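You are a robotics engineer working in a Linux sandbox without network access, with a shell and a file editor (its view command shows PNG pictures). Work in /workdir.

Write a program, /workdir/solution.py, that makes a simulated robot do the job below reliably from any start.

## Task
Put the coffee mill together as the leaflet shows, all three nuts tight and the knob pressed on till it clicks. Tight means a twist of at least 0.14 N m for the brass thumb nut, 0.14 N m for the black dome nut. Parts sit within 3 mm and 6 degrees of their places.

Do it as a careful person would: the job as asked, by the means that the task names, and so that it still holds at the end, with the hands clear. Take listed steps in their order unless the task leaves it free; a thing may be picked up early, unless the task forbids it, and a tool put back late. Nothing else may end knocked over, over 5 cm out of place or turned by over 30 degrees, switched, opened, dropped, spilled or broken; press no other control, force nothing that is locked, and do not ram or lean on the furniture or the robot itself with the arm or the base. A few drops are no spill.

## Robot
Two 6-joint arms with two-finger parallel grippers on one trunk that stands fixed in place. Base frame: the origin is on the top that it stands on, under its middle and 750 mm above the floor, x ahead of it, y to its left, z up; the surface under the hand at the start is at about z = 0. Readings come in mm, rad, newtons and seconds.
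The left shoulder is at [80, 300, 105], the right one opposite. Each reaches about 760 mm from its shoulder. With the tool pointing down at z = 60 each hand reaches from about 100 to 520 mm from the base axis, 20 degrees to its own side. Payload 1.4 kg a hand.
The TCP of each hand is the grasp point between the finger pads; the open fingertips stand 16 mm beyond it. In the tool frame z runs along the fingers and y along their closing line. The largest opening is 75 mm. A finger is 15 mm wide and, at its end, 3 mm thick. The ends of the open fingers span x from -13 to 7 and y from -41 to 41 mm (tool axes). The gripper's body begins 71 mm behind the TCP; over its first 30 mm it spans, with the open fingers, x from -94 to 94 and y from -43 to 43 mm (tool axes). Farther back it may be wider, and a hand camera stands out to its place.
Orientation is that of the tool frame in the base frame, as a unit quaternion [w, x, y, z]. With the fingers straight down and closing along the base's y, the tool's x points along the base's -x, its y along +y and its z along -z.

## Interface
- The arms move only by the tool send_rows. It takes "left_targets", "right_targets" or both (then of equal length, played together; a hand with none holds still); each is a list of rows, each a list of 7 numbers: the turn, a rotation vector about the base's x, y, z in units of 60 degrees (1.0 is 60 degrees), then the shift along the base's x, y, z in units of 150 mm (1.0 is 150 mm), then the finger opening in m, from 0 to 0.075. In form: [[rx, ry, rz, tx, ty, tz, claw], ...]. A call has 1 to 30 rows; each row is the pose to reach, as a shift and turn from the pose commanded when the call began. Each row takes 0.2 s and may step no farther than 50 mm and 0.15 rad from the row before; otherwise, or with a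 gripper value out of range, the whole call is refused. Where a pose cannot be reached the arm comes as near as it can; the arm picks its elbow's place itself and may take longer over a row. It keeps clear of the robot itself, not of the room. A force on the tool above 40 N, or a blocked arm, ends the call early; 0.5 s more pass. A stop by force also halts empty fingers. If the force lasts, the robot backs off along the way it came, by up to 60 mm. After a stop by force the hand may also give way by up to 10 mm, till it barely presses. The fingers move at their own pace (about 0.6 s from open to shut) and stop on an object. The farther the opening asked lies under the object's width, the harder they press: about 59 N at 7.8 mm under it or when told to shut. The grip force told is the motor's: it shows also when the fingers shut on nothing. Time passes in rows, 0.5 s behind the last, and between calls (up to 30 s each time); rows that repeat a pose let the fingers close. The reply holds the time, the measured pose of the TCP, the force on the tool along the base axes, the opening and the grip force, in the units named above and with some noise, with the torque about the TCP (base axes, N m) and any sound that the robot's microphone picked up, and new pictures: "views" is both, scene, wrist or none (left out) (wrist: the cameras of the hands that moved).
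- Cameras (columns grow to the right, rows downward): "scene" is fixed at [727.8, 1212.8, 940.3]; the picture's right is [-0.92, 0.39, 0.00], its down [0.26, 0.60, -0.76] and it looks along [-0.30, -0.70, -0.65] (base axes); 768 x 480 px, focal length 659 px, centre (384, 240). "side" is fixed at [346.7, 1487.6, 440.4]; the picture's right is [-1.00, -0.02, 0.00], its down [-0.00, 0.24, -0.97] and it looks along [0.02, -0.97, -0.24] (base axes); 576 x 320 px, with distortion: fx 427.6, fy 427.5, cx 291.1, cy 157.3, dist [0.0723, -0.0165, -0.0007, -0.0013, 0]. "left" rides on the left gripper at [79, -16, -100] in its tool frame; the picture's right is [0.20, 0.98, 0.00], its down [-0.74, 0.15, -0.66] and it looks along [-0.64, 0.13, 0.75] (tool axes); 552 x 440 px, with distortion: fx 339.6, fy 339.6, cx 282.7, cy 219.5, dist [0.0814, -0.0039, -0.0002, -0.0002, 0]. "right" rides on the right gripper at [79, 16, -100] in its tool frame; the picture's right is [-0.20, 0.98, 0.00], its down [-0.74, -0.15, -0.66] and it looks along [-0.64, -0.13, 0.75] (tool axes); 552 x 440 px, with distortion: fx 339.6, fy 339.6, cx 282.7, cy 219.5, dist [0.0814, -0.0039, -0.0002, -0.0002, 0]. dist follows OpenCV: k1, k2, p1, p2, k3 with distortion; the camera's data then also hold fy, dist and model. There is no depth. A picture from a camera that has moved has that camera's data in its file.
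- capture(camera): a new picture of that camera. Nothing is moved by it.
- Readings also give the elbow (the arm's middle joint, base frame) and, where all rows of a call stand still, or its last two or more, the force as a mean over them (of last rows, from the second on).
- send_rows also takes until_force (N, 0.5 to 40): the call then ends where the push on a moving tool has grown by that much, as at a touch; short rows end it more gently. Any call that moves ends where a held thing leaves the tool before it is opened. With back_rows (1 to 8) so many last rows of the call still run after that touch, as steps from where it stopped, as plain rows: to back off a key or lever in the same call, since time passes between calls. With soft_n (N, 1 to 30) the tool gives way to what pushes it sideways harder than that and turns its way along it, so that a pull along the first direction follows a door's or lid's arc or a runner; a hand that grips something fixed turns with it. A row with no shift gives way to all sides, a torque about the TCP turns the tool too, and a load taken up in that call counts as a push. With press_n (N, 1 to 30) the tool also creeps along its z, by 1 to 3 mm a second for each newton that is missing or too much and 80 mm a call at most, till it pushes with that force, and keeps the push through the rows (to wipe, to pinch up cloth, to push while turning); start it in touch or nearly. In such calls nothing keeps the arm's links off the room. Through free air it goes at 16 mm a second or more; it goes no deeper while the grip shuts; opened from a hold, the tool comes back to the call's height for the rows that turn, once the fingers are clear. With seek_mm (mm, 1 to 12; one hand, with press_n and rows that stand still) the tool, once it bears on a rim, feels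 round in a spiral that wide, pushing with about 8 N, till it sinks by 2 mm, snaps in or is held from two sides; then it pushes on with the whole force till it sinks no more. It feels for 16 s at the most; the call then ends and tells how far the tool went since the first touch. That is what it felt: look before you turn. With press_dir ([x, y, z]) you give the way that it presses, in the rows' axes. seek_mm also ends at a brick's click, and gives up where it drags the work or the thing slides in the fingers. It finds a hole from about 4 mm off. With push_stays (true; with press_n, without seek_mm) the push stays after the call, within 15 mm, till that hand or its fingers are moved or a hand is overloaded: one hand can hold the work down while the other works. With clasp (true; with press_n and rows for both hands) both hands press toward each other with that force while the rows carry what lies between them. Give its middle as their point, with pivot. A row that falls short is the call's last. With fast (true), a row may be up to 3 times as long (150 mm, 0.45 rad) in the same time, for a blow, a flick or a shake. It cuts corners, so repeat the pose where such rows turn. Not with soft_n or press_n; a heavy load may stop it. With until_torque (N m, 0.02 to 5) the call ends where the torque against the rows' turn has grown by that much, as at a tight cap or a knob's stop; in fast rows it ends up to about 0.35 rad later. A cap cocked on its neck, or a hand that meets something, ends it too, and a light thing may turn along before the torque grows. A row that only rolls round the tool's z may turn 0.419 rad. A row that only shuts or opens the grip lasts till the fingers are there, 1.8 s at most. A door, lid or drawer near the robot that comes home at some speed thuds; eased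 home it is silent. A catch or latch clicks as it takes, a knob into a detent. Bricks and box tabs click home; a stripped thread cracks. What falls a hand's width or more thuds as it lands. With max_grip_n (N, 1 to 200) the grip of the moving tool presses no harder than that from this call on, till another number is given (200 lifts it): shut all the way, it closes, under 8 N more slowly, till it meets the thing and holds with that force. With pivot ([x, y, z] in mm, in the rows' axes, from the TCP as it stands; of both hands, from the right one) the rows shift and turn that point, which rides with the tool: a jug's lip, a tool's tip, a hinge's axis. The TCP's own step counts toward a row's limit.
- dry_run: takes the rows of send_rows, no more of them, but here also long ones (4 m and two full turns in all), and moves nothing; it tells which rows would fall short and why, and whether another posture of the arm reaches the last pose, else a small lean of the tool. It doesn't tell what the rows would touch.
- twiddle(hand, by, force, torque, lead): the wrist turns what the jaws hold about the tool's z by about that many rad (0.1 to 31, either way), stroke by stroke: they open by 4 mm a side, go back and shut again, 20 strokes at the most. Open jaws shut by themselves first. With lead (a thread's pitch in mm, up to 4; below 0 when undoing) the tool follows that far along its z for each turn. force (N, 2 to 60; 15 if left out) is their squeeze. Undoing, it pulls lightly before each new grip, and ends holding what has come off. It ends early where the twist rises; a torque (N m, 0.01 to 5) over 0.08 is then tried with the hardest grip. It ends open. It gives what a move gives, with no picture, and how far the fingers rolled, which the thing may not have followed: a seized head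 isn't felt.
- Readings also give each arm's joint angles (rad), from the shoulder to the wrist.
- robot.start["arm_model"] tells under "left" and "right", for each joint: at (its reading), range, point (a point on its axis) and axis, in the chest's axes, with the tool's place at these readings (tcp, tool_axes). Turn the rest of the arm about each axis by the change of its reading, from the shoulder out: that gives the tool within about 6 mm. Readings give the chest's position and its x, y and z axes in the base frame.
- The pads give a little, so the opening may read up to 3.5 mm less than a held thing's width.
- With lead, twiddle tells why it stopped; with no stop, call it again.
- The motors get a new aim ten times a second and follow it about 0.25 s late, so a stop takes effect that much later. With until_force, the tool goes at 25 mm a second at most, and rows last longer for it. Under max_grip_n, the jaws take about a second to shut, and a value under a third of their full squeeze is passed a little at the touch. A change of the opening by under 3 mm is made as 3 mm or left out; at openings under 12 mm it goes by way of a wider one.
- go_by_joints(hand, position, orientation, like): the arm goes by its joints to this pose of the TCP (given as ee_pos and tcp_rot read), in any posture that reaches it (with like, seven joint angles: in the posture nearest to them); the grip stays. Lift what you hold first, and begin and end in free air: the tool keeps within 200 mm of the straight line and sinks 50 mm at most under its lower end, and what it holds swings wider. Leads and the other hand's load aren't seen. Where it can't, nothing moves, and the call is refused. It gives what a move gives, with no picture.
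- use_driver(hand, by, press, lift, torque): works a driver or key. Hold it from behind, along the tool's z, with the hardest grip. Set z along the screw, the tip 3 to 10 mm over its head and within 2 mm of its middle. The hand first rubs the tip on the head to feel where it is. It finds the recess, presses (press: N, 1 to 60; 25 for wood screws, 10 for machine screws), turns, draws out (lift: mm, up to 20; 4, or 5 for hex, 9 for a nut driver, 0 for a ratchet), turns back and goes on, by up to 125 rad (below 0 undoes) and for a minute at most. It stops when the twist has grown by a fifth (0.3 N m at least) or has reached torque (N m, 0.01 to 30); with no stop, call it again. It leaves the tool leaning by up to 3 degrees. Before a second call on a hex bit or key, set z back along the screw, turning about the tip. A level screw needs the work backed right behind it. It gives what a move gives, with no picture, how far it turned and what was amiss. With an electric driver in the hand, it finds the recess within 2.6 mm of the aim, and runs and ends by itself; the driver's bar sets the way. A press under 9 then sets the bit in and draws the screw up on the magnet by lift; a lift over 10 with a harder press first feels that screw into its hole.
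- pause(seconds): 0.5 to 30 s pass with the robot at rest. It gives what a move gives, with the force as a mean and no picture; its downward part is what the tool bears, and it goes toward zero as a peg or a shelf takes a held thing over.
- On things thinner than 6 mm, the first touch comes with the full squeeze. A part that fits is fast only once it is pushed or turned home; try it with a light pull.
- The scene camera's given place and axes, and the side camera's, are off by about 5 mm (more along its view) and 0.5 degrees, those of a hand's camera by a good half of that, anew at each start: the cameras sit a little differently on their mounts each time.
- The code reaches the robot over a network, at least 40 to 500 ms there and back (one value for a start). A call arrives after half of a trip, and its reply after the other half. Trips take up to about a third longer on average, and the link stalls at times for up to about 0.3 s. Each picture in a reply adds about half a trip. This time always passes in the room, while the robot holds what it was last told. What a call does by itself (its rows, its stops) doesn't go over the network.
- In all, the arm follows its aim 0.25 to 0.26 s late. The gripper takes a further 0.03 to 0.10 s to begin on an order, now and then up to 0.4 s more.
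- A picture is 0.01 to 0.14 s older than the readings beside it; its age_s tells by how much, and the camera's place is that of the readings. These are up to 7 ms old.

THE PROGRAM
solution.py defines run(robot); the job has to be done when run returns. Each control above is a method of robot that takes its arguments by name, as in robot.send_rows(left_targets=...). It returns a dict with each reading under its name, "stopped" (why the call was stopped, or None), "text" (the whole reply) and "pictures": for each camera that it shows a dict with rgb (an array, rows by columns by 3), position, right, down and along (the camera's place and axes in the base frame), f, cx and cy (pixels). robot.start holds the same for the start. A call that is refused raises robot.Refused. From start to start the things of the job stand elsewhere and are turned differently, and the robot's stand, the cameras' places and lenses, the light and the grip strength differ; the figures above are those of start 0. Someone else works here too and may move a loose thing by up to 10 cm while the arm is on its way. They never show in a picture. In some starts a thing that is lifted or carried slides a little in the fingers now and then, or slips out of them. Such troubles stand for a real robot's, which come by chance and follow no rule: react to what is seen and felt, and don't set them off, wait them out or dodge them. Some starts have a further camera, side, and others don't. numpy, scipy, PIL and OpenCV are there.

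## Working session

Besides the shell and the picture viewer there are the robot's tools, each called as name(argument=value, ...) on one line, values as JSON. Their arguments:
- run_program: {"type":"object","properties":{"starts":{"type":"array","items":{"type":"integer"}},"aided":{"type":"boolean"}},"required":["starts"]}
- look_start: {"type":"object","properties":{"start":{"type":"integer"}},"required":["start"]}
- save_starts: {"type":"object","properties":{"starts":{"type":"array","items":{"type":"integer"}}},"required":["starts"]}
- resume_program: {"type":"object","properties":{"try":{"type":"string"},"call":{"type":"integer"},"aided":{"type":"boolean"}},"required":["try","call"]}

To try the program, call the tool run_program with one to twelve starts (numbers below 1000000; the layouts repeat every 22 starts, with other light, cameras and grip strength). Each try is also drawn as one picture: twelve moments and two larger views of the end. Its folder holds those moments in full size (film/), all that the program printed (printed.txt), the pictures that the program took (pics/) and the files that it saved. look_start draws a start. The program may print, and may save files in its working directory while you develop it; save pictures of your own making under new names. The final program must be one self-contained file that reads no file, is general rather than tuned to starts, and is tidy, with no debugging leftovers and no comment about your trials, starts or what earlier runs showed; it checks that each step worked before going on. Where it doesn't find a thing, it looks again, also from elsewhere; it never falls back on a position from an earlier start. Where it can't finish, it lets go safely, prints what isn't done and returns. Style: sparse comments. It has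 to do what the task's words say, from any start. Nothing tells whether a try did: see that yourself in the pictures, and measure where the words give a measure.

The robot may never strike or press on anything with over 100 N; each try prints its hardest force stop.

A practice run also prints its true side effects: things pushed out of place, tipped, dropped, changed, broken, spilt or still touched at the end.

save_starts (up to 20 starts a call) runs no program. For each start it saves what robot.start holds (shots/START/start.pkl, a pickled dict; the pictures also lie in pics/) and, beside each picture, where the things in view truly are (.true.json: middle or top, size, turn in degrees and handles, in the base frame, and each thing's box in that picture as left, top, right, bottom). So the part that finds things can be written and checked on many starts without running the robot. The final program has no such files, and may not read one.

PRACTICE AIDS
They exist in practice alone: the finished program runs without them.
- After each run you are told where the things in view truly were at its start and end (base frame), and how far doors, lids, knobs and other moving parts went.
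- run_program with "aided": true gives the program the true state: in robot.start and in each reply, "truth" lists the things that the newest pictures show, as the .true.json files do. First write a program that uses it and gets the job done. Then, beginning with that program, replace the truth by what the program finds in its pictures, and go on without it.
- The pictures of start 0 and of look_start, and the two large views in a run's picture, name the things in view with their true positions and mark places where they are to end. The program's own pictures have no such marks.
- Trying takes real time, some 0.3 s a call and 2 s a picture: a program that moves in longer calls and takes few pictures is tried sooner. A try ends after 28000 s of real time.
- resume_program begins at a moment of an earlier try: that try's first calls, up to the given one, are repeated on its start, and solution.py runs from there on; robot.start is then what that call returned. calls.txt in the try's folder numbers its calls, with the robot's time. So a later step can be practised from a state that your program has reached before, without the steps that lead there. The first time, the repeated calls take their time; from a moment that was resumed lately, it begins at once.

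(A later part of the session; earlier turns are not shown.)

View /workdir/runs/038_start321/film.png

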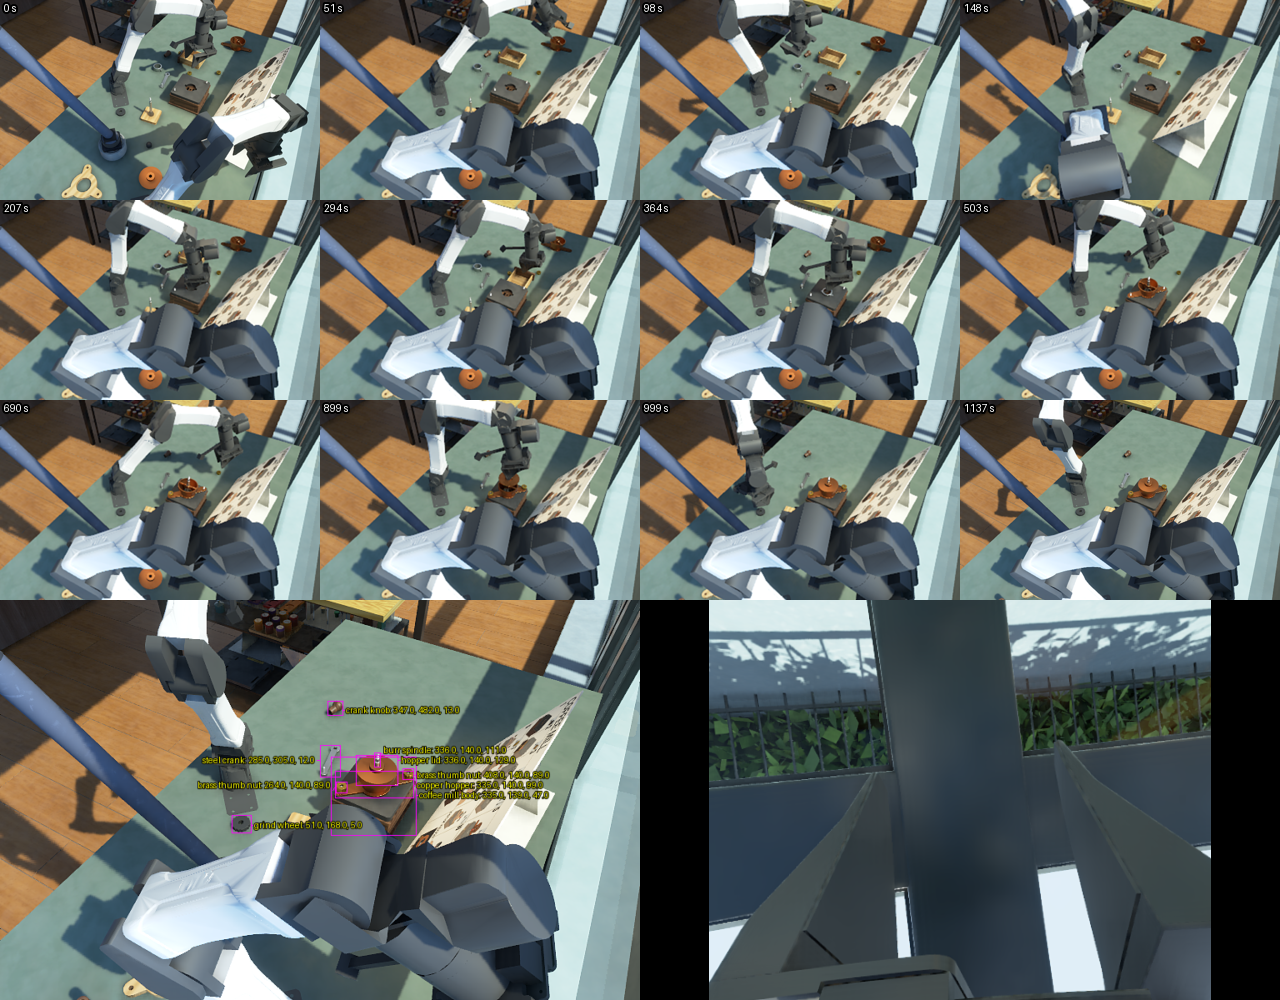

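```bash
cd /workdir; grep -n "TROUBLE\|== CK" runs/038_start311/log.txt | cut -c1-160; awk '/== CK nut 1/{f=1} f' runs/038_start311/log.txt | head -60 | cut -c1-220
```

```text
52:== CK survey call 52 t 216.8 real 535
62:== CK body call 71 t 263.0 real 594
88:== CK drawer call 114 t 329.7 real 670
195:!! TROUBLE Stuck('the ring does not go in') call 282 work advance advance fit insert
211:!! TROUBLE Stuck('the ring slipped out of the fingers') call 308 work advance advance fit insert fetch take line follow play <genexpr> send send
241:== CK ring call 341 t 745.7 real 1142
263:== CK spindle call 367 t 781.2 real 1175
297:== CK hopper call 405 t 831.2 real 1235
348:== CK nut 1 call 477 t 1011.8 real 1566
355:!! TROUBLE Stuck('the nut 2 slipped out of the fingers') call 508 work advance advance fit_nut insert fetch take line follow play <genexpr> send send
394:!! TROUBLE Stuck('the nut 2 is out of reach') call 553 work advance advance fit_nut insert fetch rearrange
397:!! TROUBLE Stuck('the nut 2 is out of reach') call 555 work advance advance fit_nut insert fetch rearrange
400:!! TROUBLE Stuck('the nut 2 is out of reach') call 555 work advance advance fit_nut insert fetch rearrange
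403:!! TROUBLE Stuck('the nut 2 is out of reach') call 555 work advance advance fit_nut insert fetch rearrange
406:!! TROUBLE Stuck('the nut 2 is out of reach') call 555 work advance advance fit_nut insert fetch rearrange
409:!! TROUBLE Stuck('the nut 2 is out of reach') call 555 work advance advance fit_nut insert fetch rearrange
412:!! TROUBLE Stuck('the nut 2 is out of reach') call 555 work advance advance fit_nut insert fetch rearrange
== CK nut 1 call 477 t 1011.8 real 1566
  to_seat nut 2 left w22 lean18 q[ 0.26  0.43  1.71  0.71 -0.17 -0.55]
   see#498 nut 1 FAILED 0.39 p0.79 [-0.  -0.5  1.2  3.   0.3 -1.2]
   see#498 nut 2 s0.71 p1.00 inn [ 0.4 -1.4 -0.9  0.   0.4 -0. ] 
   see#500 nut 2 s0.68 p1.00 inn [ 0.7 -0.2 -0.6  0.   0.3  0.2] 
   see#502 nut 2 s0.68 p0.44 inn [ 0.3  0.1 -0.5  0.1  0.2 -1.4] 
  #507 send t1034 n7 l [450.9, 396.2, 61.8] F [2.7, 0.0, -0.7] T [0.02, -0.02, 0.0] w 0.0 39.2 stopped in row 7 (left hand): the held thing left the tool; the commanded pose is now the measured one
!! TROUBLE Stuck('the nut 2 slipped out of the fingers') call 508 work advance advance fit_nut insert fetch take line follow play <genexpr> send send
  lose ('LOST', 'nut 2', array([454., 395.,  46.]))
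   see#512 nut 1 s0.61 p0.83 inn [-0.6 -0.2  0.8 -0.5  2.2 -1.2] 
  recognise ('nut 2', None, 512)
  inspect ('NOTHING', 'nut 2', array([454., 395.,  46.]), None, 512)
  follow_up (0, ['nut 2'], 515, 'real 1597')
   see#521 body s0.74 p0.20 inn [-1.1  1.5 -0.9  0.1  0.3  0.2] 
   see#521 knob s0.74 p1.00 inn [-1.7 -0.3 -1.5  0.7 -0.3 -0.3] 
  recognise ('nut 2', None, 521)
  inspect ('NOTHING', 'nut 2', array([534., 391.,  11.]), None, 521)
  inspect ('NOTHING', 'nut 2', array([-68., -68.,  10.]), None, 522)
  follow_up (1, ['nut 2'], 522, 'real 1618')
  inspect ('NOTHING', 'nut 2', array([-102., -151.,   11.]), None, 527)
   see#529 knob s0.77 p1.00 inn [-1.2  1.7  0.3 -1.  -0.1  0.1] 
  recognise ('nut 2', None, 529)
  inspect ('NOTHING', 'nut 2', array([577., 440.,  11.]), None, 529)
  follow_up (2, ['nut 2'], 529, 'real 1639')
  follow_up (3, ['nut 2'], 529, 'real 1644')
  inspect ('NOTHING', 'nut 2', array([427., 362.,   6.]), None, 530)
  follow_up (4, ['nut 2'], 530, 'real 1653')
  inspect ('NOTHING', 'nut 2', array([899., 719.,  10.]), None, 530)
  note ('nut 2', 'worth 0.46', array([704., 645.,  11.]), 'yaw 75 tilt 90', None)
  follow_up (5, [], 532, 'real 1667')
  to_seat none nut 2
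  to_spot none nut 2
  nudging ('nut 2', '725/27/74', 'left', 0.0, 'lean', 59.99999999999999, array([710.33, 648.4 ,   9.6 ]), array([-111.15,  -64.17,    0.  ]))
   see#537 nut 2 FAILED 0.21 p1.00 [-5.   4.9  2.7  2.9 -0.1 -0.4]
   see#537 nut 2 FAILED 0.26 p1.00 [ 0.6  7.6 20.5 -6.6  0.5  0.1]
   see#539 nut 2 FAILED 0.21 p1.00 [ 1.1 -3.8  3.9 -4.1 -0.   0.1]
   see#539 nut 2 FAILED 0.22 p1.00 [-2.1 -6.9  8.2 -4.4 -0.3 -0.2]
   see#542 nut 2 FAILED 0.43 p0.99 [ -0.6 -10.8  -0.1  -1.7  -0.3  -0. ]
   see#542 nut 2 FAILED 0.47 p0.99 [ -2.1 -17.4  -0.   -1.7  -0.1  -0.2]
  lose ('LOST', 'nut 2', array([704., 645.,  11.]))
  recognise ('nut 2', np.float64(0.19), 545)
  recognise ('nut 2', np.float64(0.36), 548)
  recognise ('nut 2', np.float64(0.36), 551)
  note ('nut 2', 'worth 0.56', array([771., 794.,  11.]), 'yaw 107 tilt 90', None)
  to_seat none nut 2
  to_spot none nut 2
!! TROUBLE Stuck('the nut 2 is out of reach') call 553 work advance advance fit_nut insert fetch rearrange
  to_seat none nut 2
  to_spot none nut 2
!! TROUBLE Stuck('the nut 2 is out of reach') call 555 work advance advance fit_nut insert fetch rearrange
  to_seat none nut 2
  to_spot none nut 2
!! TROUBLE Stuck('the nut 2 is out of reach') call 555 work advance advance fit_nut insert fetch rearrange
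  to_seat none nut 2
  to_spot none nut 2
!! TROUBLE Stuck('the nut 2 is out of reach') call 555 work advance advance fit_nut insert fetch rearrange
  to_seat none nut 2
  to_spot none nut 2
!! TROUBLE Stuck('the nut 2 is out of reach') call 555 work advance advance fit_nut insert fetch rearrange
  to_seat none nut 2
```

View /workdir/runs/038_start311/film.png

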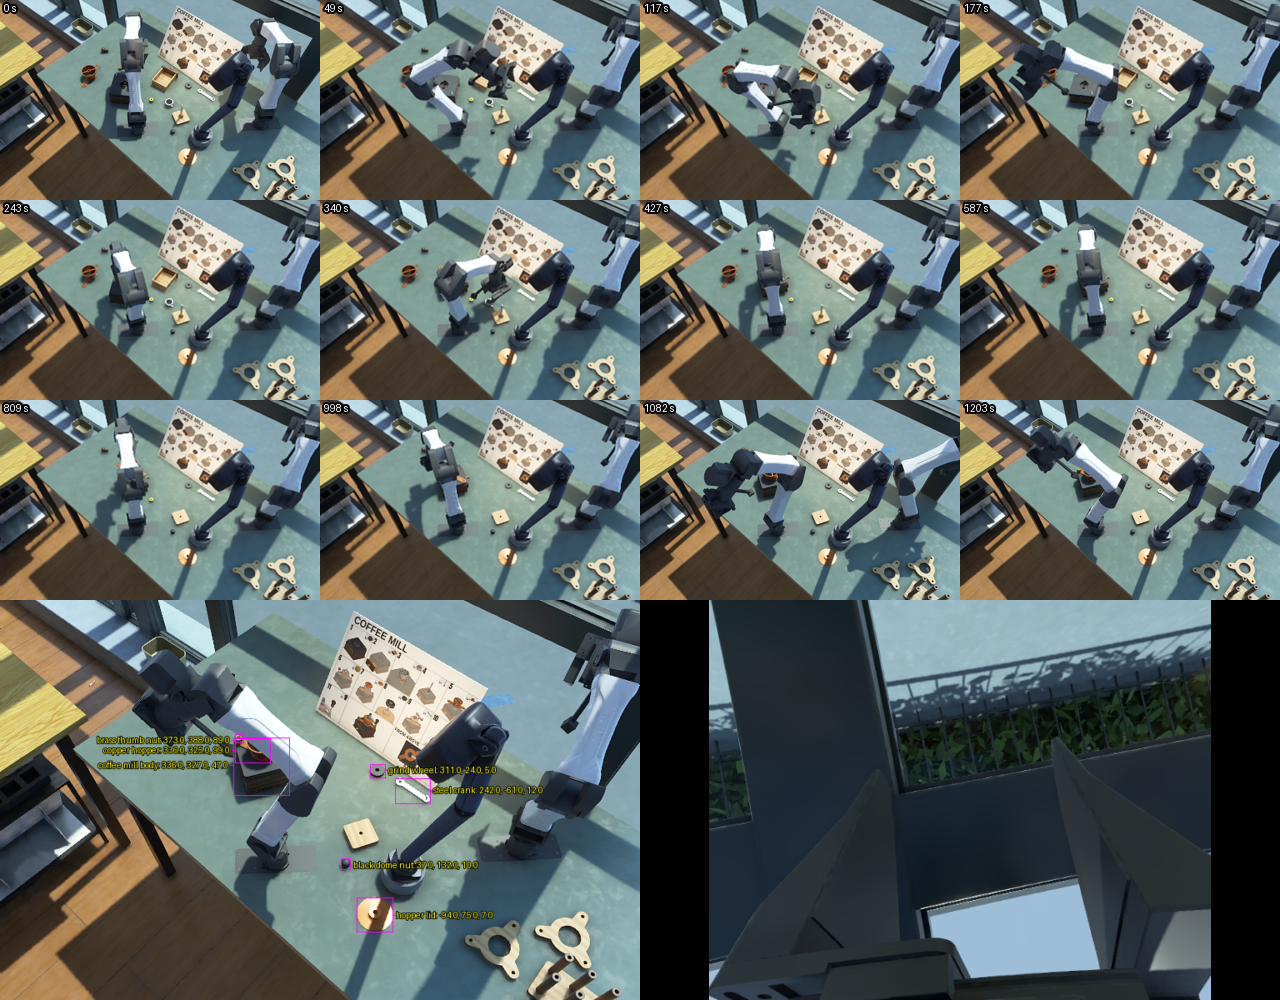

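```bash
cd /workdir; grep -n "TROUBLE\|== CK" runs/038_start317/log.txt | cut -c1-160; awk '/== CK nut 1/{f=1} f' runs/038_start317/log.txt | head -50 | cut -c1-220; cat src/78_finder.py
```

```text
51:== CK survey call 47 t 189.2 real 517
61:== CK body call 66 t 234.4 real 571
89:== CK drawer call 113 t 302.9 real 650
111:== CK ring call 140 t 335.9 real 692
146:== CK spindle call 177 t 403.7 real 771
161:!! TROUBLE Stuck('the hopper slipped out of the fingers') call 200 work advance advance fit insert lower pass_gate line follow play <genexpr> send send
201:== CK hopper call 245 t 510.3 real 876
262:== CK nut 1 call 329 t 722.4 real 1212
278:!! TROUBLE Stuck('the nut 2 slipped out of the fingers') call 359 work advance advance fit_nut insert lower travel follow play <genexpr> send send
289:!! TROUBLE Stuck('the left arm is held up') call 381 work advance advance find_lost follow_up inspect approach travel
309:!! TROUBLE Stuck('the nut 2 is out of reach') call 410 work advance advance fit_nut insert fetch rearrange
312:!! TROUBLE Stuck('the nut 2 is out of reach') call 412 work advance advance fit_nut insert fetch rearrange
315:!! TROUBLE Stuck('the nut 2 is out of reach') call 412 work advance advance fit_nut insert fetch rearrange
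318:!! TROUBLE Stuck('the nut 2 is out of reach') call 412 work advance advance fit_nut insert fetch rearrange
321:!! TROUBLE Stuck('the nut 2 is out of reach') call 412 work advance advance fit_nut insert fetch rearrange
324:!! TROUBLE Stuck('the nut 2 is out of reach') call 412 work advance advance fit_nut insert fetch rearrange
== CK nut 1 call 329 t 722.4 real 1212
  to_seat none nut 2
  to_spot none nut 2
  nudging ('nut 2', '688/7/0', 'left', 0.0, 'lean', 54.0, array([766.25, 381.3 ,  10.74]), array([-139.62,   37.41,    0.  ]))
   see#333 nut 2 s0.65 p1.00 inn [ -6.7 -13.4   5.6  -0.1   0.    2. ] MOVED
  lose ('LOST', 'nut 2', array([669., 402.,   7.]))
   see#340 knob s0.74 p1.00 inn [-1.4 -1.5 -0.5 -0.1 -0.   0. ] 
  note ('nut 2', 'worth 0.72', array([613., 408.,   7.]), 'yaw -2 tilt 0', None)
  to_seat nut 2 left w22 lean30 q[0.2  0.91 0.96 0.81 0.   0.03]
   see#349 knob s0.82 p0.43 inn [-1.   1.   0.   0.5  0.1  0. ] 
   see#349 nut 2 s0.65 p1.00 inn [ 0.   0.4  0.1 -0.1  0.2  0.3] 
   see#351 nut 2 s0.69 p1.00 inn [ 0.9  1.9 -0.6 -0.1  0.2  1.5] 
   see#353 nut 2 s0.67 p1.00 inn [ 1.1  0.9 -1.3 -0.2  0.3 -0.7] 
   see#357 nut 2 s0.73 p0.72 inn [ 1.8  0.7 -0.8  0.4  0.3 -0.4] 
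  take (True, 'nut 2', 19.5, 'level 4.6/4.5', 'call', 357, 't', 774.4, None)
  #358 send t777 n18 l [558.7, 279.8, 109.0] F [-0.2, -0.1, 0.3] T [0.03, 0.02, 0.01] w 0.0 41.7 stopped in row 5 (left hand): the held thing left the tool; the commanded pose is now the measured one
!! TROUBLE Stuck('the nut 2 slipped out of the fingers') call 359 work advance advance fit_nut insert lower travel follow play <genexpr> send send
  lose ('LOST', 'nut 2', array([576., 277., 103.]))
   see#363 knob s0.71 p0.84 inn [ 1.9  2.9  6.5 -9.  -0.2  1.7] MOVED
  recognise ('nut 2', None, 363)
  inspect ('NOTHING', 'nut 2', array([576., 277., 103.]), None, 363)
  follow_up (0, ['nut 2'], 366, 'real 1264')
  follow_up (1, ['nut 2'], 369, 'real 1272')
  #374 send t832 n29 l [31.5, 417.3, 64.2] F [2.3, -0.2, 3.0] T [-0.13, -0.04, 0.05] w 0.0 42.0  left hand out of reach, approached as far as the arm can: row 28 (row 28: the arm would meet the robot's body; short by 22.
  #376 send t833 n2 l [32.1, 418.0, 63.6] F [-0.1, -0.4, 0.4] T [-0.03, -0.01, -0.05] w 0.0 42.3  left hand out of reach, approached as far as the arm can: row 1 (row 1: the arm would meet the robot's body; short by 23.0
  #378 send t835 n2 l [32.4, 418.2, 63.3] F [-0.7, 0.3, 0.3] T [-0.04, -0.04, -0.02] w 0.0 41.8  left hand out of reach, approached as far as the arm can: row 1 (row 1: the arm would meet the robot's body; short by 25.0 
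  #380 send t836 n2 l [32.4, 418.3, 63.3] F [0.1, -0.6, 0.1] T [-0.05, 0.0, 0.0] w 0.0 42.2  left hand out of reach, approached as far as the arm can: row 1 (row 1: the arm would meet the robot's body; short by 25.0 mm a
!! TROUBLE Stuck('the left arm is held up') call 381 work advance advance find_lost follow_up inspect approach travel
   see#385 knob s0.75 p1.00 inn [-0.1  1.2  0.9 -1.  -0.   0.2] 
  recognise ('nut 2', None, 385)
  inspect ('NOTHING', 'nut 2', array([576., 277., 103.]), None, 385)
  follow_up (0, ['nut 2'], 388, 'real 1305')
  follow_up (1, ['nut 2'], 391, 'real 1312')
  recognise ('nut 2', None, 398)
  inspect ('NOTHING', 'nut 2', array([-13., 330.,  10.]), None, 398)
  follow_up (2, ['nut 2'], 398, 'real 1337')
  follow_up (3, ['nut 2'], 398, 'real 1338')
  follow_up (4, ['nut 2'], 398, 'real 1341')
  recognise ('nut 2', None, 403)
  inspect ('NOTHING', 'nut 2', array([656., 201.,   7.]), None, 403)
  follow_up (5, ['nut 2'], 403, 'real 1357')
  follow_up (6, ['nut 2'], 405, 'real 1362')
   see#410 easel s0.82 p0.36 inn [ 9.3  3.8  0.4 -0.3 -0.3 -0.1] 
  note ('nut 2', 'worth 0.69', array([657., 204.,   7.]), 'yaw 131 tilt 180', None)
  follow_up (7, [], 410, 'real 1374')
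  to_seat none nut 2
  to_spot none nut 2
!! TROUBLE Stuck('the nut 2 is out of reach') call 410 work advance advance fit_nut insert fetch rearrange
  to_seat none nut 2
  to_spot none nut 2
# ---------------------------------------------------------------- looking for what is lost

SURE = 0.45
ON_BLOCK = spread((0.4, 0.4, 0.1), (0.5, 0.5, 3))
CLAMPED = spread(0.6, (1, 1, 5))
ASIDE = (1.1, -0.5), (-0.4, 0.8), (2.1, -1.6)
LOOKOUT = vec(0, -0.45, 1.62, 1.48, 0, 0)


class Finder:
    """Finds things in pictures of the whole table and makes sure of each from close by."""

    def __init__(self, world):
        self.world, self.tried, self.views, eye = world, [], [], world.scene.T
        self.centre = eye[:3, 3] - eye[:3, 2] * eye[2, 3] / eye[2, 2]

    def lost(self):
        return [t for t in self.world.things.values() if not t.known]

    def survey(self):
        self.find_lost()
        self.square(self.world["body"])
        self.face(self.world["body"])

    def find_lost(self):
        world, self.tried, self.views = self.world, [], []
        scenes, again = itertools.tee(self.scenes())
        if not world["easel"].known:
            self.find_easel(again)
        for thing in self.lost():
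            seats = [SEATS[thing.name]] * (8 if thing.done else 2) if thing.name in SEATS else []
            seats += [STAND] * (thing.name == "spindle")
            if thing.hint is not None and not thing.known and not any(self.in_seat(thing, seat) for seat in seats):
                self.inspect(thing, thing.hint, 150)
        for n, view in enumerate(itertools.chain(scenes, self.close_ups()) if self.lost() else ()):
            self.follow_up(view, n)
            if not self.lost():
                return
        if self.lost():
            raise Stuck("not found: " + ", ".join(t.name for t in self.lost()))

    def scenes(self):
        """The scene camera's pictures, with the arms swung aside in several ways."""
        world = self.world
        for swings in ASIDE:
            for arm, swing in zip(world.arms, swings):
                world.travel(arm, RAISED + (swing, 0, 0, 0, 0, 0), False)
            yield View(world, Picture(world.robot.capture(camera="scene")["pictures"]["scene"]))

    def lookouts(self):
        """Pictures all round from a hand that stays drawn in and aloft."""
        world, arm = self.world, self.world.left
        for swing in (-0.4, -0.8, 0, 0.4, -1.2, 0.8):
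            world.travel(arm, LOOKOUT + (swing, 0, 0, 0, 0, 0))
            yield View(world, world.snap(arm), arm)

    def close_ups(self):
        """The close pictures taken so far, then the table patch by patch."""
        world = self.world
        yield from self.views[:]
        patches = np.array([(x, y, 0) for x in range(-3, 4) for y in range(-3, 4)]) * 190 + self.centre
        near = next((t.hint for t in self.lost() if t.hint is not None), self.centre)
        for patch in sorted(patches[world.beyond_table(patches) < 170], key=lambda p: norm(p - near)):
            arm = self.approach(patch, -UP, 340, world.things.values())
            if arm:
                yield View(world, world.snap(arm), arm)

    def find_easel(self, scenes):
        """Find the leaflet, which stands high, before the hands reach out anywhere."""
        easel, found = self.world["easel"], []
        for view in itertools.chain(scenes, self.lookouts()):
            found += [(fit.worth, fit, view) for fit in view.boards(easel, self.centre, 560, 8)[:1]]
            if found and found[-1][0] > 0.8:
                break
        worth, fit, view = max(found, key=lambda f: f[0], default=(0, None, None))
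        if worth < 0.4:
            raise Stuck("not found: the leaflet")
        self.note(easel, fit, view.source())

    def follow_up(self, view, n):
        """Inspect the places where a picture seems to show lost things; the later it is, the less sure they may be."""
        world = self.world
        for thing in self.lost():
            if thing.known or thing.name == "spindle" and not world["block"].known:
                continue
            centre = world["body"].middle if world["body"].known else self.centre
            fits = view.sightings(thing, centre, 450 if thing.name == "body" else 680, 6)
            for fit in fits:
                fit.worth -= max(norm(fit.spot - centre) - 450, 0) / 1000
            for fit in sorted(fits, key=lambda f: -f.worth)[:3]:
                if fit.worth > max(0.3 - 0.06 * n, 0.15) and not thing.known and self.vacant(thing, fit.spot):
                    self.inspect(thing, fit.spot, 70, 2 * (fit.worth > SURE))
            if thing.known and not view.arm:
                world.measure(view.pic, view.source, thing)

    def vacant(self, thing, spot):
        return all(t.solid.distance(apply(inv(t.T), [spot]))[0] > 6 for t in self.world.things.values()
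                   if t.known and not t.on(thing))

    def approach(self, point, wish, far, skip=()):
        """Bring a hand's camera before a point. Gives the arm, or None."""
        world = self.world
        for arm in sorted(world.arms, key=lambda a: norm(point - a.base[:3, 3]) - 250 * (a is world.left)):
            if norm(point - arm.base[:3, 3]) < 950:
                world.park(world.other(arm))
                q = world.vantage(arm, point, wish, far, skip)
                if q is not None:
                    world.travel(arm, q)
                    return arm
        return None

    def inspect(self, thing, spot, reach, again=0):
        """Look at a place from close by, and again from elsewhere as long as something like the thing shows there."""
        if sum(other is thing and norm(spot - place) < 30 for other, place in self.tried) > again:
            return
        self.tried.append((thing, spot))
        start, slant = self.world.rng.uniform(0, 2 * PI), 0.4 if thing.hint is None else 0.9
        for n in range(4):
            arm = self.approach(spot, rz(start + 2.4 * n) @ (slant, 0, -1), 150 + reach / 2 + thing.solid.radius,
                                [t for t in self.world.things.values() if t.on(thing)])
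            fit = arm and self.recognise(arm, thing, spot, reach, SURE - 0.03 * n)
            if thing.known or not fit or fit.worth < 0.18 + 0.05 * n:
                return
            spot, reach = fit.spot, 70

    def recognise(self, arm, thing, spot, reach, sure):
        """Note the lost things that fit near a spot better than any like them. Gives the sought one's best fit."""
        world = self.world
        pic = world.snap(arm)
        for other in world.near(spot) + [world["easel"]]:
            world.measure(pic, arm.camera, other, arm)
        view, kinds = View(world, pic, arm), {}
        self.views += [view] * (len(self.views) < 12)
        for other in sorted(world.things.values(), key=lambda t: (t is not thing, t.known)):
            searched = other.hint is not None or other.name not in ("spindle", "easel")
            if other is thing or searched and not other.done and 0.45 < other.solid.radius / thing.solid.radius < 2.2:
                kinds.setdefault(other.kind, other)
        fits, taken, rest = [(fit, t) for t in kinds.values() for fit in view.closely(t, spot, reach)], [], []
        for fit, other in sorted(fits, key=lambda f: -f[0].worth - 0.002 * f[1].solid.radius):
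            if any(norm(fit.spot - p) < r for p, r in taken) or not self.vacant(other, fit.spot):
                continue
            if fit.worth > sure:
                taken.append((fit.spot, other.solid.radius))
                if not other.known:
                    self.note(other, fit, arm.camera())
                    if other.name == "block" and not world["spindle"].known:
                        self.mount_spindle(pic, arm)
            elif other is thing:
                rest.append(fit)
        return best_of(rest)

    def note(self, thing, fit, camera):
        if thing.name == "body" and thing.hint is not None:
            thing.lay(flat(*fit.place[:2, 3], yaw_of(thing.T) + wrap(yaw_of(fit.place) - yaw_of(thing.T), PI / 2)), 10)
        else:
            thing.lay(fit.place, 40)
            self.world.belief.update(camera.inverse() @ thing.tool(), fit.T, *fit.blunted())
        self.world.mark_table()

    def mount_spindle(self, pic, arm):
        spindle, block = self.world["spindle"], self.world["block"]
        spindle.put(pose(STAND.place), ON_BLOCK, block, ON_BLOCK)
        if not self.world.measure(pic, arm.camera, spindle, arm, need=0.45):
            spindle.lose(block.middle)

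    def square(self, body):
        """Give the body a quarter turn in the belief if its studs and notches show better that way."""
        world, marks = self.world, []
        arm = self.approach(apply(body.T, PLATE * UP), -UP, 240, [body])
        pic = arm and world.snap(arm)
        fit = arm and world.sight(pic, arm, body)
        if not fit:
            body.lose(body.middle)
            body.hint = None
            raise Stuck("the body cannot be made out")
        for T in (fit.T, fit.T @ flat(0, 0, PI / 2)):
            line = Outline(pic, body.solid, T, world.screens(arm.camera().T, arm, body), 1500)
            inner = (line.P[:, 2] > POCKET) & (np.abs(line.P[:, :2]).max(1) < 58)
            marks.append(line.weight[inner] @ (line.equations(T, 1.5)[2][inner] - 0.35))
        if marks[1] > marks[0]:
            self.turn(body, PI / 2)

    def turn(self, body, angle):
        self.world.belief.assign(body.node, body.node.value() @ flat(0, 0, angle))
        self.world.belief.loosen(body.node, ON_TABLE)

    def face(self, body):
        """Turn the body round in the belief if the wall with the dark opening proves to be the other one."""
        world, votes = self.world, []
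        strips = np.array([[(s * x, 0, z) for s in (1, -1) for x in xs for z in (32, 38, 44)]
                           for xs in ((50, 53, 56), (38, 40.5, 43))], float)
        for side in (-1, 1, -1, 1):
            out = body.T[:3, 1] * side
            arm = len(votes) < 2 and self.approach(apply(body.T, (0, 75 * side, 35)), -out - 0.9 * UP, 230)
            if arm:
                pic = world.snap(arm)
                fit = world.sight(pic, arm, body)
                P = strips + (0, 65 * side, 0)
                if fit and unit(inv(fit.T)[:3, 3] - P[0, 0])[1] * side > 0.3:
                    C = apply(fit.T, P)
                    seen = pic.within(pic.project(C))
                    for solid, T, grow in world.screens(arm.camera().T, arm, body):
                        seen &= ~solid.hides(apply(inv(T), C.reshape(-1, 3)), inv(T)[:3, 3], grow).reshape(seen.shape)
                    if seen.sum(1).min() > 6:
                        light = pic.sample(pic.tone, pic.project(C)).mean(2)
                        votes.append(side * (light[0, seen[0]].mean() - light[1, seen[1]].mean() - 0.12))
        if not votes:
            raise Stuck("the body's front cannot be made out")
        if sum(votes) > 0:
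            self.turn(body, PI)

    def in_seat(self, thing, seat):
        """Look for a part in a seat and on the way into it."""
        world, parent = self.world, self.world[seat.parent]
        if not parent.known or not parent.done and seat is not STAND:
            return False
        spot = apply(parent.T @ pose(seat.place), thing.solid.middle * (thing.name != "crank"))
        if norm((thing.hint - spot)[:2]) > 40 + thing.solid.radius:
            return False
        out = parent.T[:3, 1] if seat.level else rz(world.rng.uniform(0, 2 * PI))[:, 0]
        mill = [t for t in world.things.values() if t.on(parent.root) or t.on(thing)]
        arm = self.approach(spot, 0.6 * out - UP, 160 + 1.5 * thing.solid.radius, mill)
        if not arm:
            return False
        pic, found, crank = world.snap(arm), [], thing.name == "crank"
        world.sight(pic, arm, parent.root)
        U, A, clamped = arm.camera().inverse() @ parent.tool(), adjoint(seat.frame), crank and world["dome"].fast
        loose = CLAMPED if clamped else A @ spread((1.5, 1.5, 6), (3, 3, 6)) @ A.T
        screens = world.screens(arm.camera().T, arm, thing)
        for height, turn in itertools.product(np.arange(0, 1 if clamped else seat.gates[0], 11), TURNS if crank else [0]):
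            V = U @ (pose(seat.place) @ seat.frame @ flat(0, 0, turn, height) @ inv(seat.frame))
            fit = locate(pic, thing.solid, V.T, world.belief.spread(V) + loose, screens, world.rng)
            if fit and fit.part > 0.3 + 0.2 * crank and fit.score > (SEEN + 0.1) * thing.solid.crisp:
                found.append((fit.score - 0.004 * fit.surprise, inv(U.T) @ fit.T))
        if found:
            T = max(found, key=lambda f: f[0])[1]
            if clamped:
                thing.put(pose(seat.place, rz(yaw_of(T))), spread(0.4, (1, 1, 2)), parent, CLAMPED)
            else:
                thing.put(T, spread(1.0, 2.0), parent, LOOSE.get(thing.name, spread(1.0, 2.0)))
        return bool(found)
```

View /workdir/runs/038_start317/film.png

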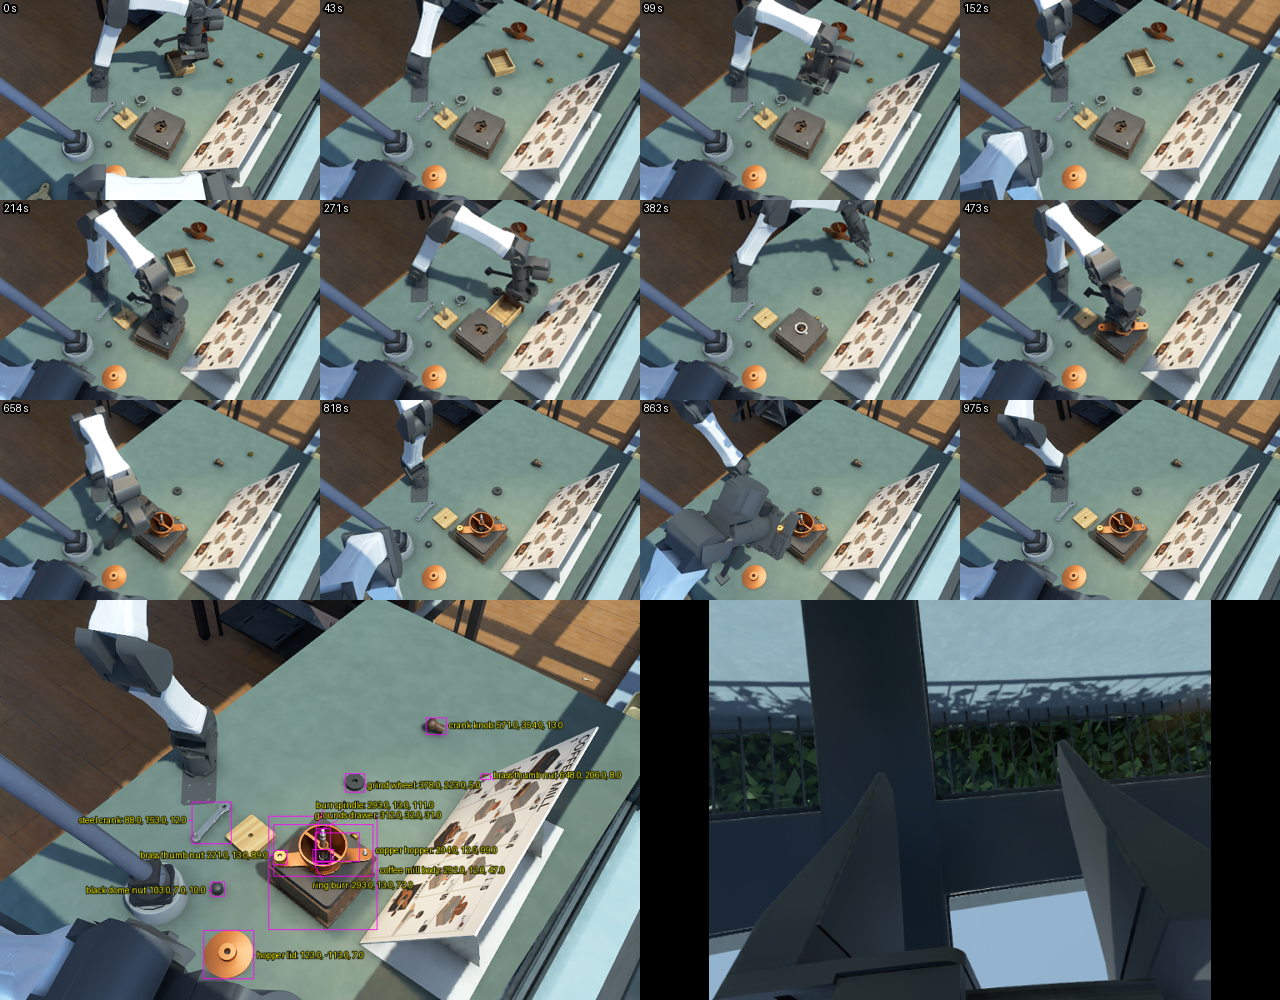

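```bash
cd /workdir; grep -n "TROUBLE\|== CK" runs/038_start312/log.txt | cut -c1-160; awk '/== CK survey/{f=1} f' runs/038_start312/log.txt | head -75 | cut -c1-200
```

```text
58:== CK survey call 57 t 256.8 real 627
69:== CK body call 76 t 307.5 real 674
145:!! TROUBLE Stuck('the drawer does not go in') call 253 work advance advance fit_drawer insert
226:!! TROUBLE Stuck('the drawer does not go in') call 446 work advance advance fit_drawer insert
321:!! TROUBLE Stuck('the drawer does not go in') call 654 work advance advance fit_drawer insert
323:!! TROUBLE Stuck('the drawer slipped out of the fingers') call 657 recover put_back put travel follow play <genexpr> send send
402:!! TROUBLE Stuck('the drawer does not go in') call 847 work advance advance fit_drawer insert
483:!! TROUBLE Stuck('the drawer does not go in') call 1042 work advance advance fit_drawer insert
564:!! TROUBLE Stuck('the drawer does not go in') call 1234 work advance advance fit_drawer insert
645:!! TROUBLE Stuck('the drawer does not go in') call 1429 work advance advance fit_drawer insert
733:!! TROUBLE Stuck('the drawer does not go in') call 1629 work advance advance fit_drawer insert
== CK survey call 57 t 256.8 real 627
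  choose_site (True, '172/20/101', '260/17/-15')
   see#60 body s0.73 p0.43 inn [ 2.1 -0.8 -0.  -0.3 -0.2  0. ] 
   see#60 drawer s0.75 p0.91 inn [ 1.4 -0.1  1.7 -0.1 -0.6 -0. ] 
   see#62 body s0.74 p0.46 inn [ 0.1  0.  -0.1 -0.1  0.1 -0. ] 
   see#64 body s0.73 p0.49 inn [-0.6  0.2 -0.1 -0.1 -0.  -0.1] 
   see#67 body s0.71 p0.50 inn [-0.2  0.2  0.1 -0.1  0.   0. ] 
  take (True, 'body', 29.4, 'level 64.8/64.0', 'call', 67, 't', 282.4, None)
   see#70 body s0.71 p0.50 inn [-0.1  0.4  0.1  0.1 -0.   0. ] 
   see#76 body s0.73 p0.44 inn [ 1.1  0.4 -0.5  0.  -0.3 -0.1] 
  put ('body', array([-2.7,  1. , -0. ,  0. , -0. ,  0.1]), None)
== CK body call 76 t 307.5 real 674
  to_seat drawer left w8 lean6 q[1.08 0.18 1.93 0.94 0.05 0.58]
   see#81 hopper s0.61 p0.26 inn [-0.2  1.4  0.7  0.1  0.1 -0.6] 
   see#81 drawer s0.73 p0.89 inn [-0.9 -0.8  0.6 -0.6 -0.5 -0.3] 
   see#83 drawer s0.69 p0.83 inn [-0.2  0.3  0.3 -0.3 -0.4 -0.1] 
   see#85 drawer s0.65 p0.76 inn [-0.1  0.  -0.2  0.1 -0.2 -0.1] 
   see#88 drawer s0.69 p0.69 inn [-0.4 -0.3  1.2 -0.6 -0.2 -0.2] 
  take (True, 'drawer', 9.2, 'level 30.5/31.0', 'call', 88, 't', 324.3, None)
   see#90 drawer s0.61 p0.69 inn [-0.1 -0.4  0.1  0.3 -0.1  0.2] 
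   see#92 drawer s0.62 p0.69 inn [ 0.1 -0.3 -0.4  0.5  0.   0.3] 
   see#93 body s0.57 p0.52 inn [ 2.1 -4.1  5.9  0.6 -1.4  1.1] 
   see#93 drawer s0.71 p0.80 inn [-0.  -0.5 -1.6  0.6 -0.4 -0.8] 
  ACROSS drawer (True, True) [  0.9  47.1 116.9   0.1   0.1   0.1] -> [  1.7  47.3 117.5   0.8  -0.1   0.2] 94
   see#96 drawer s0.63 p0.69 inn [-0.6 -0.2  1.4 -1.   0.  -0.3] 
   see#98 drawer s0.62 p0.69 inn [-0.3 -0.1  0.6 -0.5 -0.  -0.2] 
  sink 98.4 [  0.8   2.1 106.8  -1.6  -0.1   0.1] F[ 0.2 -2.9  1.6]
   see#102 drawer s0.65 p0.69 inn [-0.2 -0.1  0.3 -0.4 -0.  -0.2] 
  peck (107.4, False, array([ -2.1,   4.8, 106.9,  -1.5,  -0. ,   0.2]))
   see#112 drawer s0.61 p0.69 inn [-0.2 -0.1  0.5 -0.3  0.  -0.1] 
   see#113 body s0.63 p0.42 inn [-4.5 -5.8  0.1 -0.3  0.6  0.8] 
   see#113 drawer s0.73 p0.80 inn [ 1.6  0.5 -1.   0.7 -0.1  0.3] 
  ACROSS drawer (True, True) [ -2.6   4.1 114.5  -0.1   0.2   0. ] -> [ -2.    4.3 114.3  -0.    0.2   0.1] 114
  sink 98.4 [  0.5   2.  106.9  -1.9  -0.   -0. ] F[-0.1 -3.4  1.1]
   see#119 drawer s0.65 p0.70 inn [-0.2 -0.4  0.3 -0.4  0.  -0.2] 
  peck (107.4, False, array([ -2.9,   5.7, 107. ,  -1.6,  -0.1,   0.2]))
   see#128 drawer s0.61 p0.69 inn [-0.1  0.1  0.1  0.  -0.  -0.1] 
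  sink 98.4 [  0.7   2.1 107.1  -1.7  -0.2   1. ] F[-0.9 -3.1 -0.5]
   see#131 drawer s0.64 p0.69 inn [ 0.1 -0.1 -0.  -0.1 -0.1 -0. ] 
  peck (107.4, False, array([  1.5,   3.6, 107.1,  -1.7,  -0.2,   0.9]))
   see#141 drawer s0.62 p0.69 inn [-0.   0.   0.1 -0.  -0.   0. ] 
   see#142 body s0.57 p0.47 inn [ 3.2 -1.   1.  -0.2  0.3 -0.3] 
   see#142 drawer s0.75 p0.80 inn [-0.5  3.9 -2.1  0.6  0.  -0. ] 
  ACROSS drawer (True, True) [  1.4   3.2 114.4  -0.1   0.3   1.3] -> [  1.7   3.4 114.1   0.1   0.3   1.3] 143
  sink 98.4 [  0.8   2.4 106.8  -1.7  -0.1  -0.8] F[-1.8 -2.6 -0.2]
   see#148 drawer s0.65 p0.69 inn [-0.1 -0.3  0.2 -0.2 -0.  -0.1] 
  peck (107.4, False, array([ -2.1,   5.2, 107.1,  -1.7,  -0.1,  -1. ]))
   see#157 drawer s0.61 p0.69 inn [-0.   0.1  0.1  0.1 -0.   0. ] 
  sink 98.4 [  0.5   2.  106.7  -1.6  -0.1   0. ] F[ 1.4 -3.8  0.3]
   see#162 drawer s0.64 p0.69 inn [-0.  -0.1  0.1 -0.1 -0.  -0.1] 
  peck (107.4, False, array([ -2.6,   4.7, 107.6,  -2. ,  -0.1,   0.2]))
   see#171 drawer s0.61 p0.69 inn [-0.   0.   0.2  0.  -0.   0. ] 
  sink 117.0 [ -0.1   4.5 116.8  -0.2  -0.3   0. ] F[ 0.1  1.4 -1.4]
   see#174 drawer s0.64 p0.69 inn [ 0.2  0.2 -0.3  0.1 -0.1  0.1] 
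   see#176 drawer s0.63 p0.69 inn [ 0.2  0.2 -0.3  0.  -0.   0.1] 
   see#177 body s0.55 p0.56 inn [ 2.1 -4.   0.4 -0.4  0.3 -0.2] 
   see#177 drawer s0.71 p0.76 inn [-0.5  1.4 -1.4  0.6 -0.1 -0.3] 
  ACROSS drawer (True, True) [ -1.5  49.2 116.1   0.1  -0.2  -0.3] -> [ -1.2  49.  115.9   0.4  -0.3  -0.1] 178
   see#180 drawer s0.63 p0.70 inn [-0.2 -0.2  0.3 -0.2  0.   0. ] 
   see#182 drawer s0.62 p0.69 inn [ 0.3 -0.1 -0.6  0.5  0.   0.3] 
  sink 98.4 [  0.7   1.7 107.2  -1.8  -0.    0. ] F[-0.1 -2.6  0.3]
   see#184 drawer s0.65 p0.69 inn [-0.2 -0.2  0.4 -0.4  0.  -0.2] 
  peck (107.4, False, array([ -2. ,   4.6, 107.1,  -1.6,  -0.1,  -0. ]))
   see#194 drawer s0.61 p0.69 inn [-0.2 -0.   0.5 -0.1  0.  -0. ] 
   see#195 body s0.60 p0.49 inn [-0.2  0.2  2.7  0.2  0.2  0.1] 
   see#195 drawer s0.76 p0.81 inn [ 0.   1.1 -0.6  0.5  0.2  0. ] 
  ACROSS drawer (True, True) [ -1.9   4.4 113.3  -0.    0.    0.2] -> [ -1.8   4.9 113.1   0.1   0.    0.1] 196
  sink 98.4 [  1.5   2.  106.9  -1.6  -0.2   0. ] F[ 0.9 -3.8  1.3]
   see#201 drawer s0.65 p0.70 inn [-0.  -0.3  0.2 -0.4 -0.1 -0.1] 
  peck (107.4, False, array([ -1.8,   3.8, 106.9,  -1.5,  -0.2,   0.2]))
   see#210 drawer s0.62 p0.69 inn [-0.   0.   0.1  0.  -0.1 -0. ] 
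  sink 98.4 [  0.4   3.6 106.8  -1.2  -0.2   1. ] F[ 0.3 -4.5  0.3]
   see#213 drawer s0.63 p0.69 inn [ 0.  -0.1 -0.  -0.1 -0.1 -0.1] 
  peck (107.4, False, array([  2.1,   4.8, 107.3,  -1.6,  -0.3,   1.1]))
   see#223 drawer s0.62 p0.69 inn [ 0.   0.1 -0.1  0.  -0.   0. ] 
```

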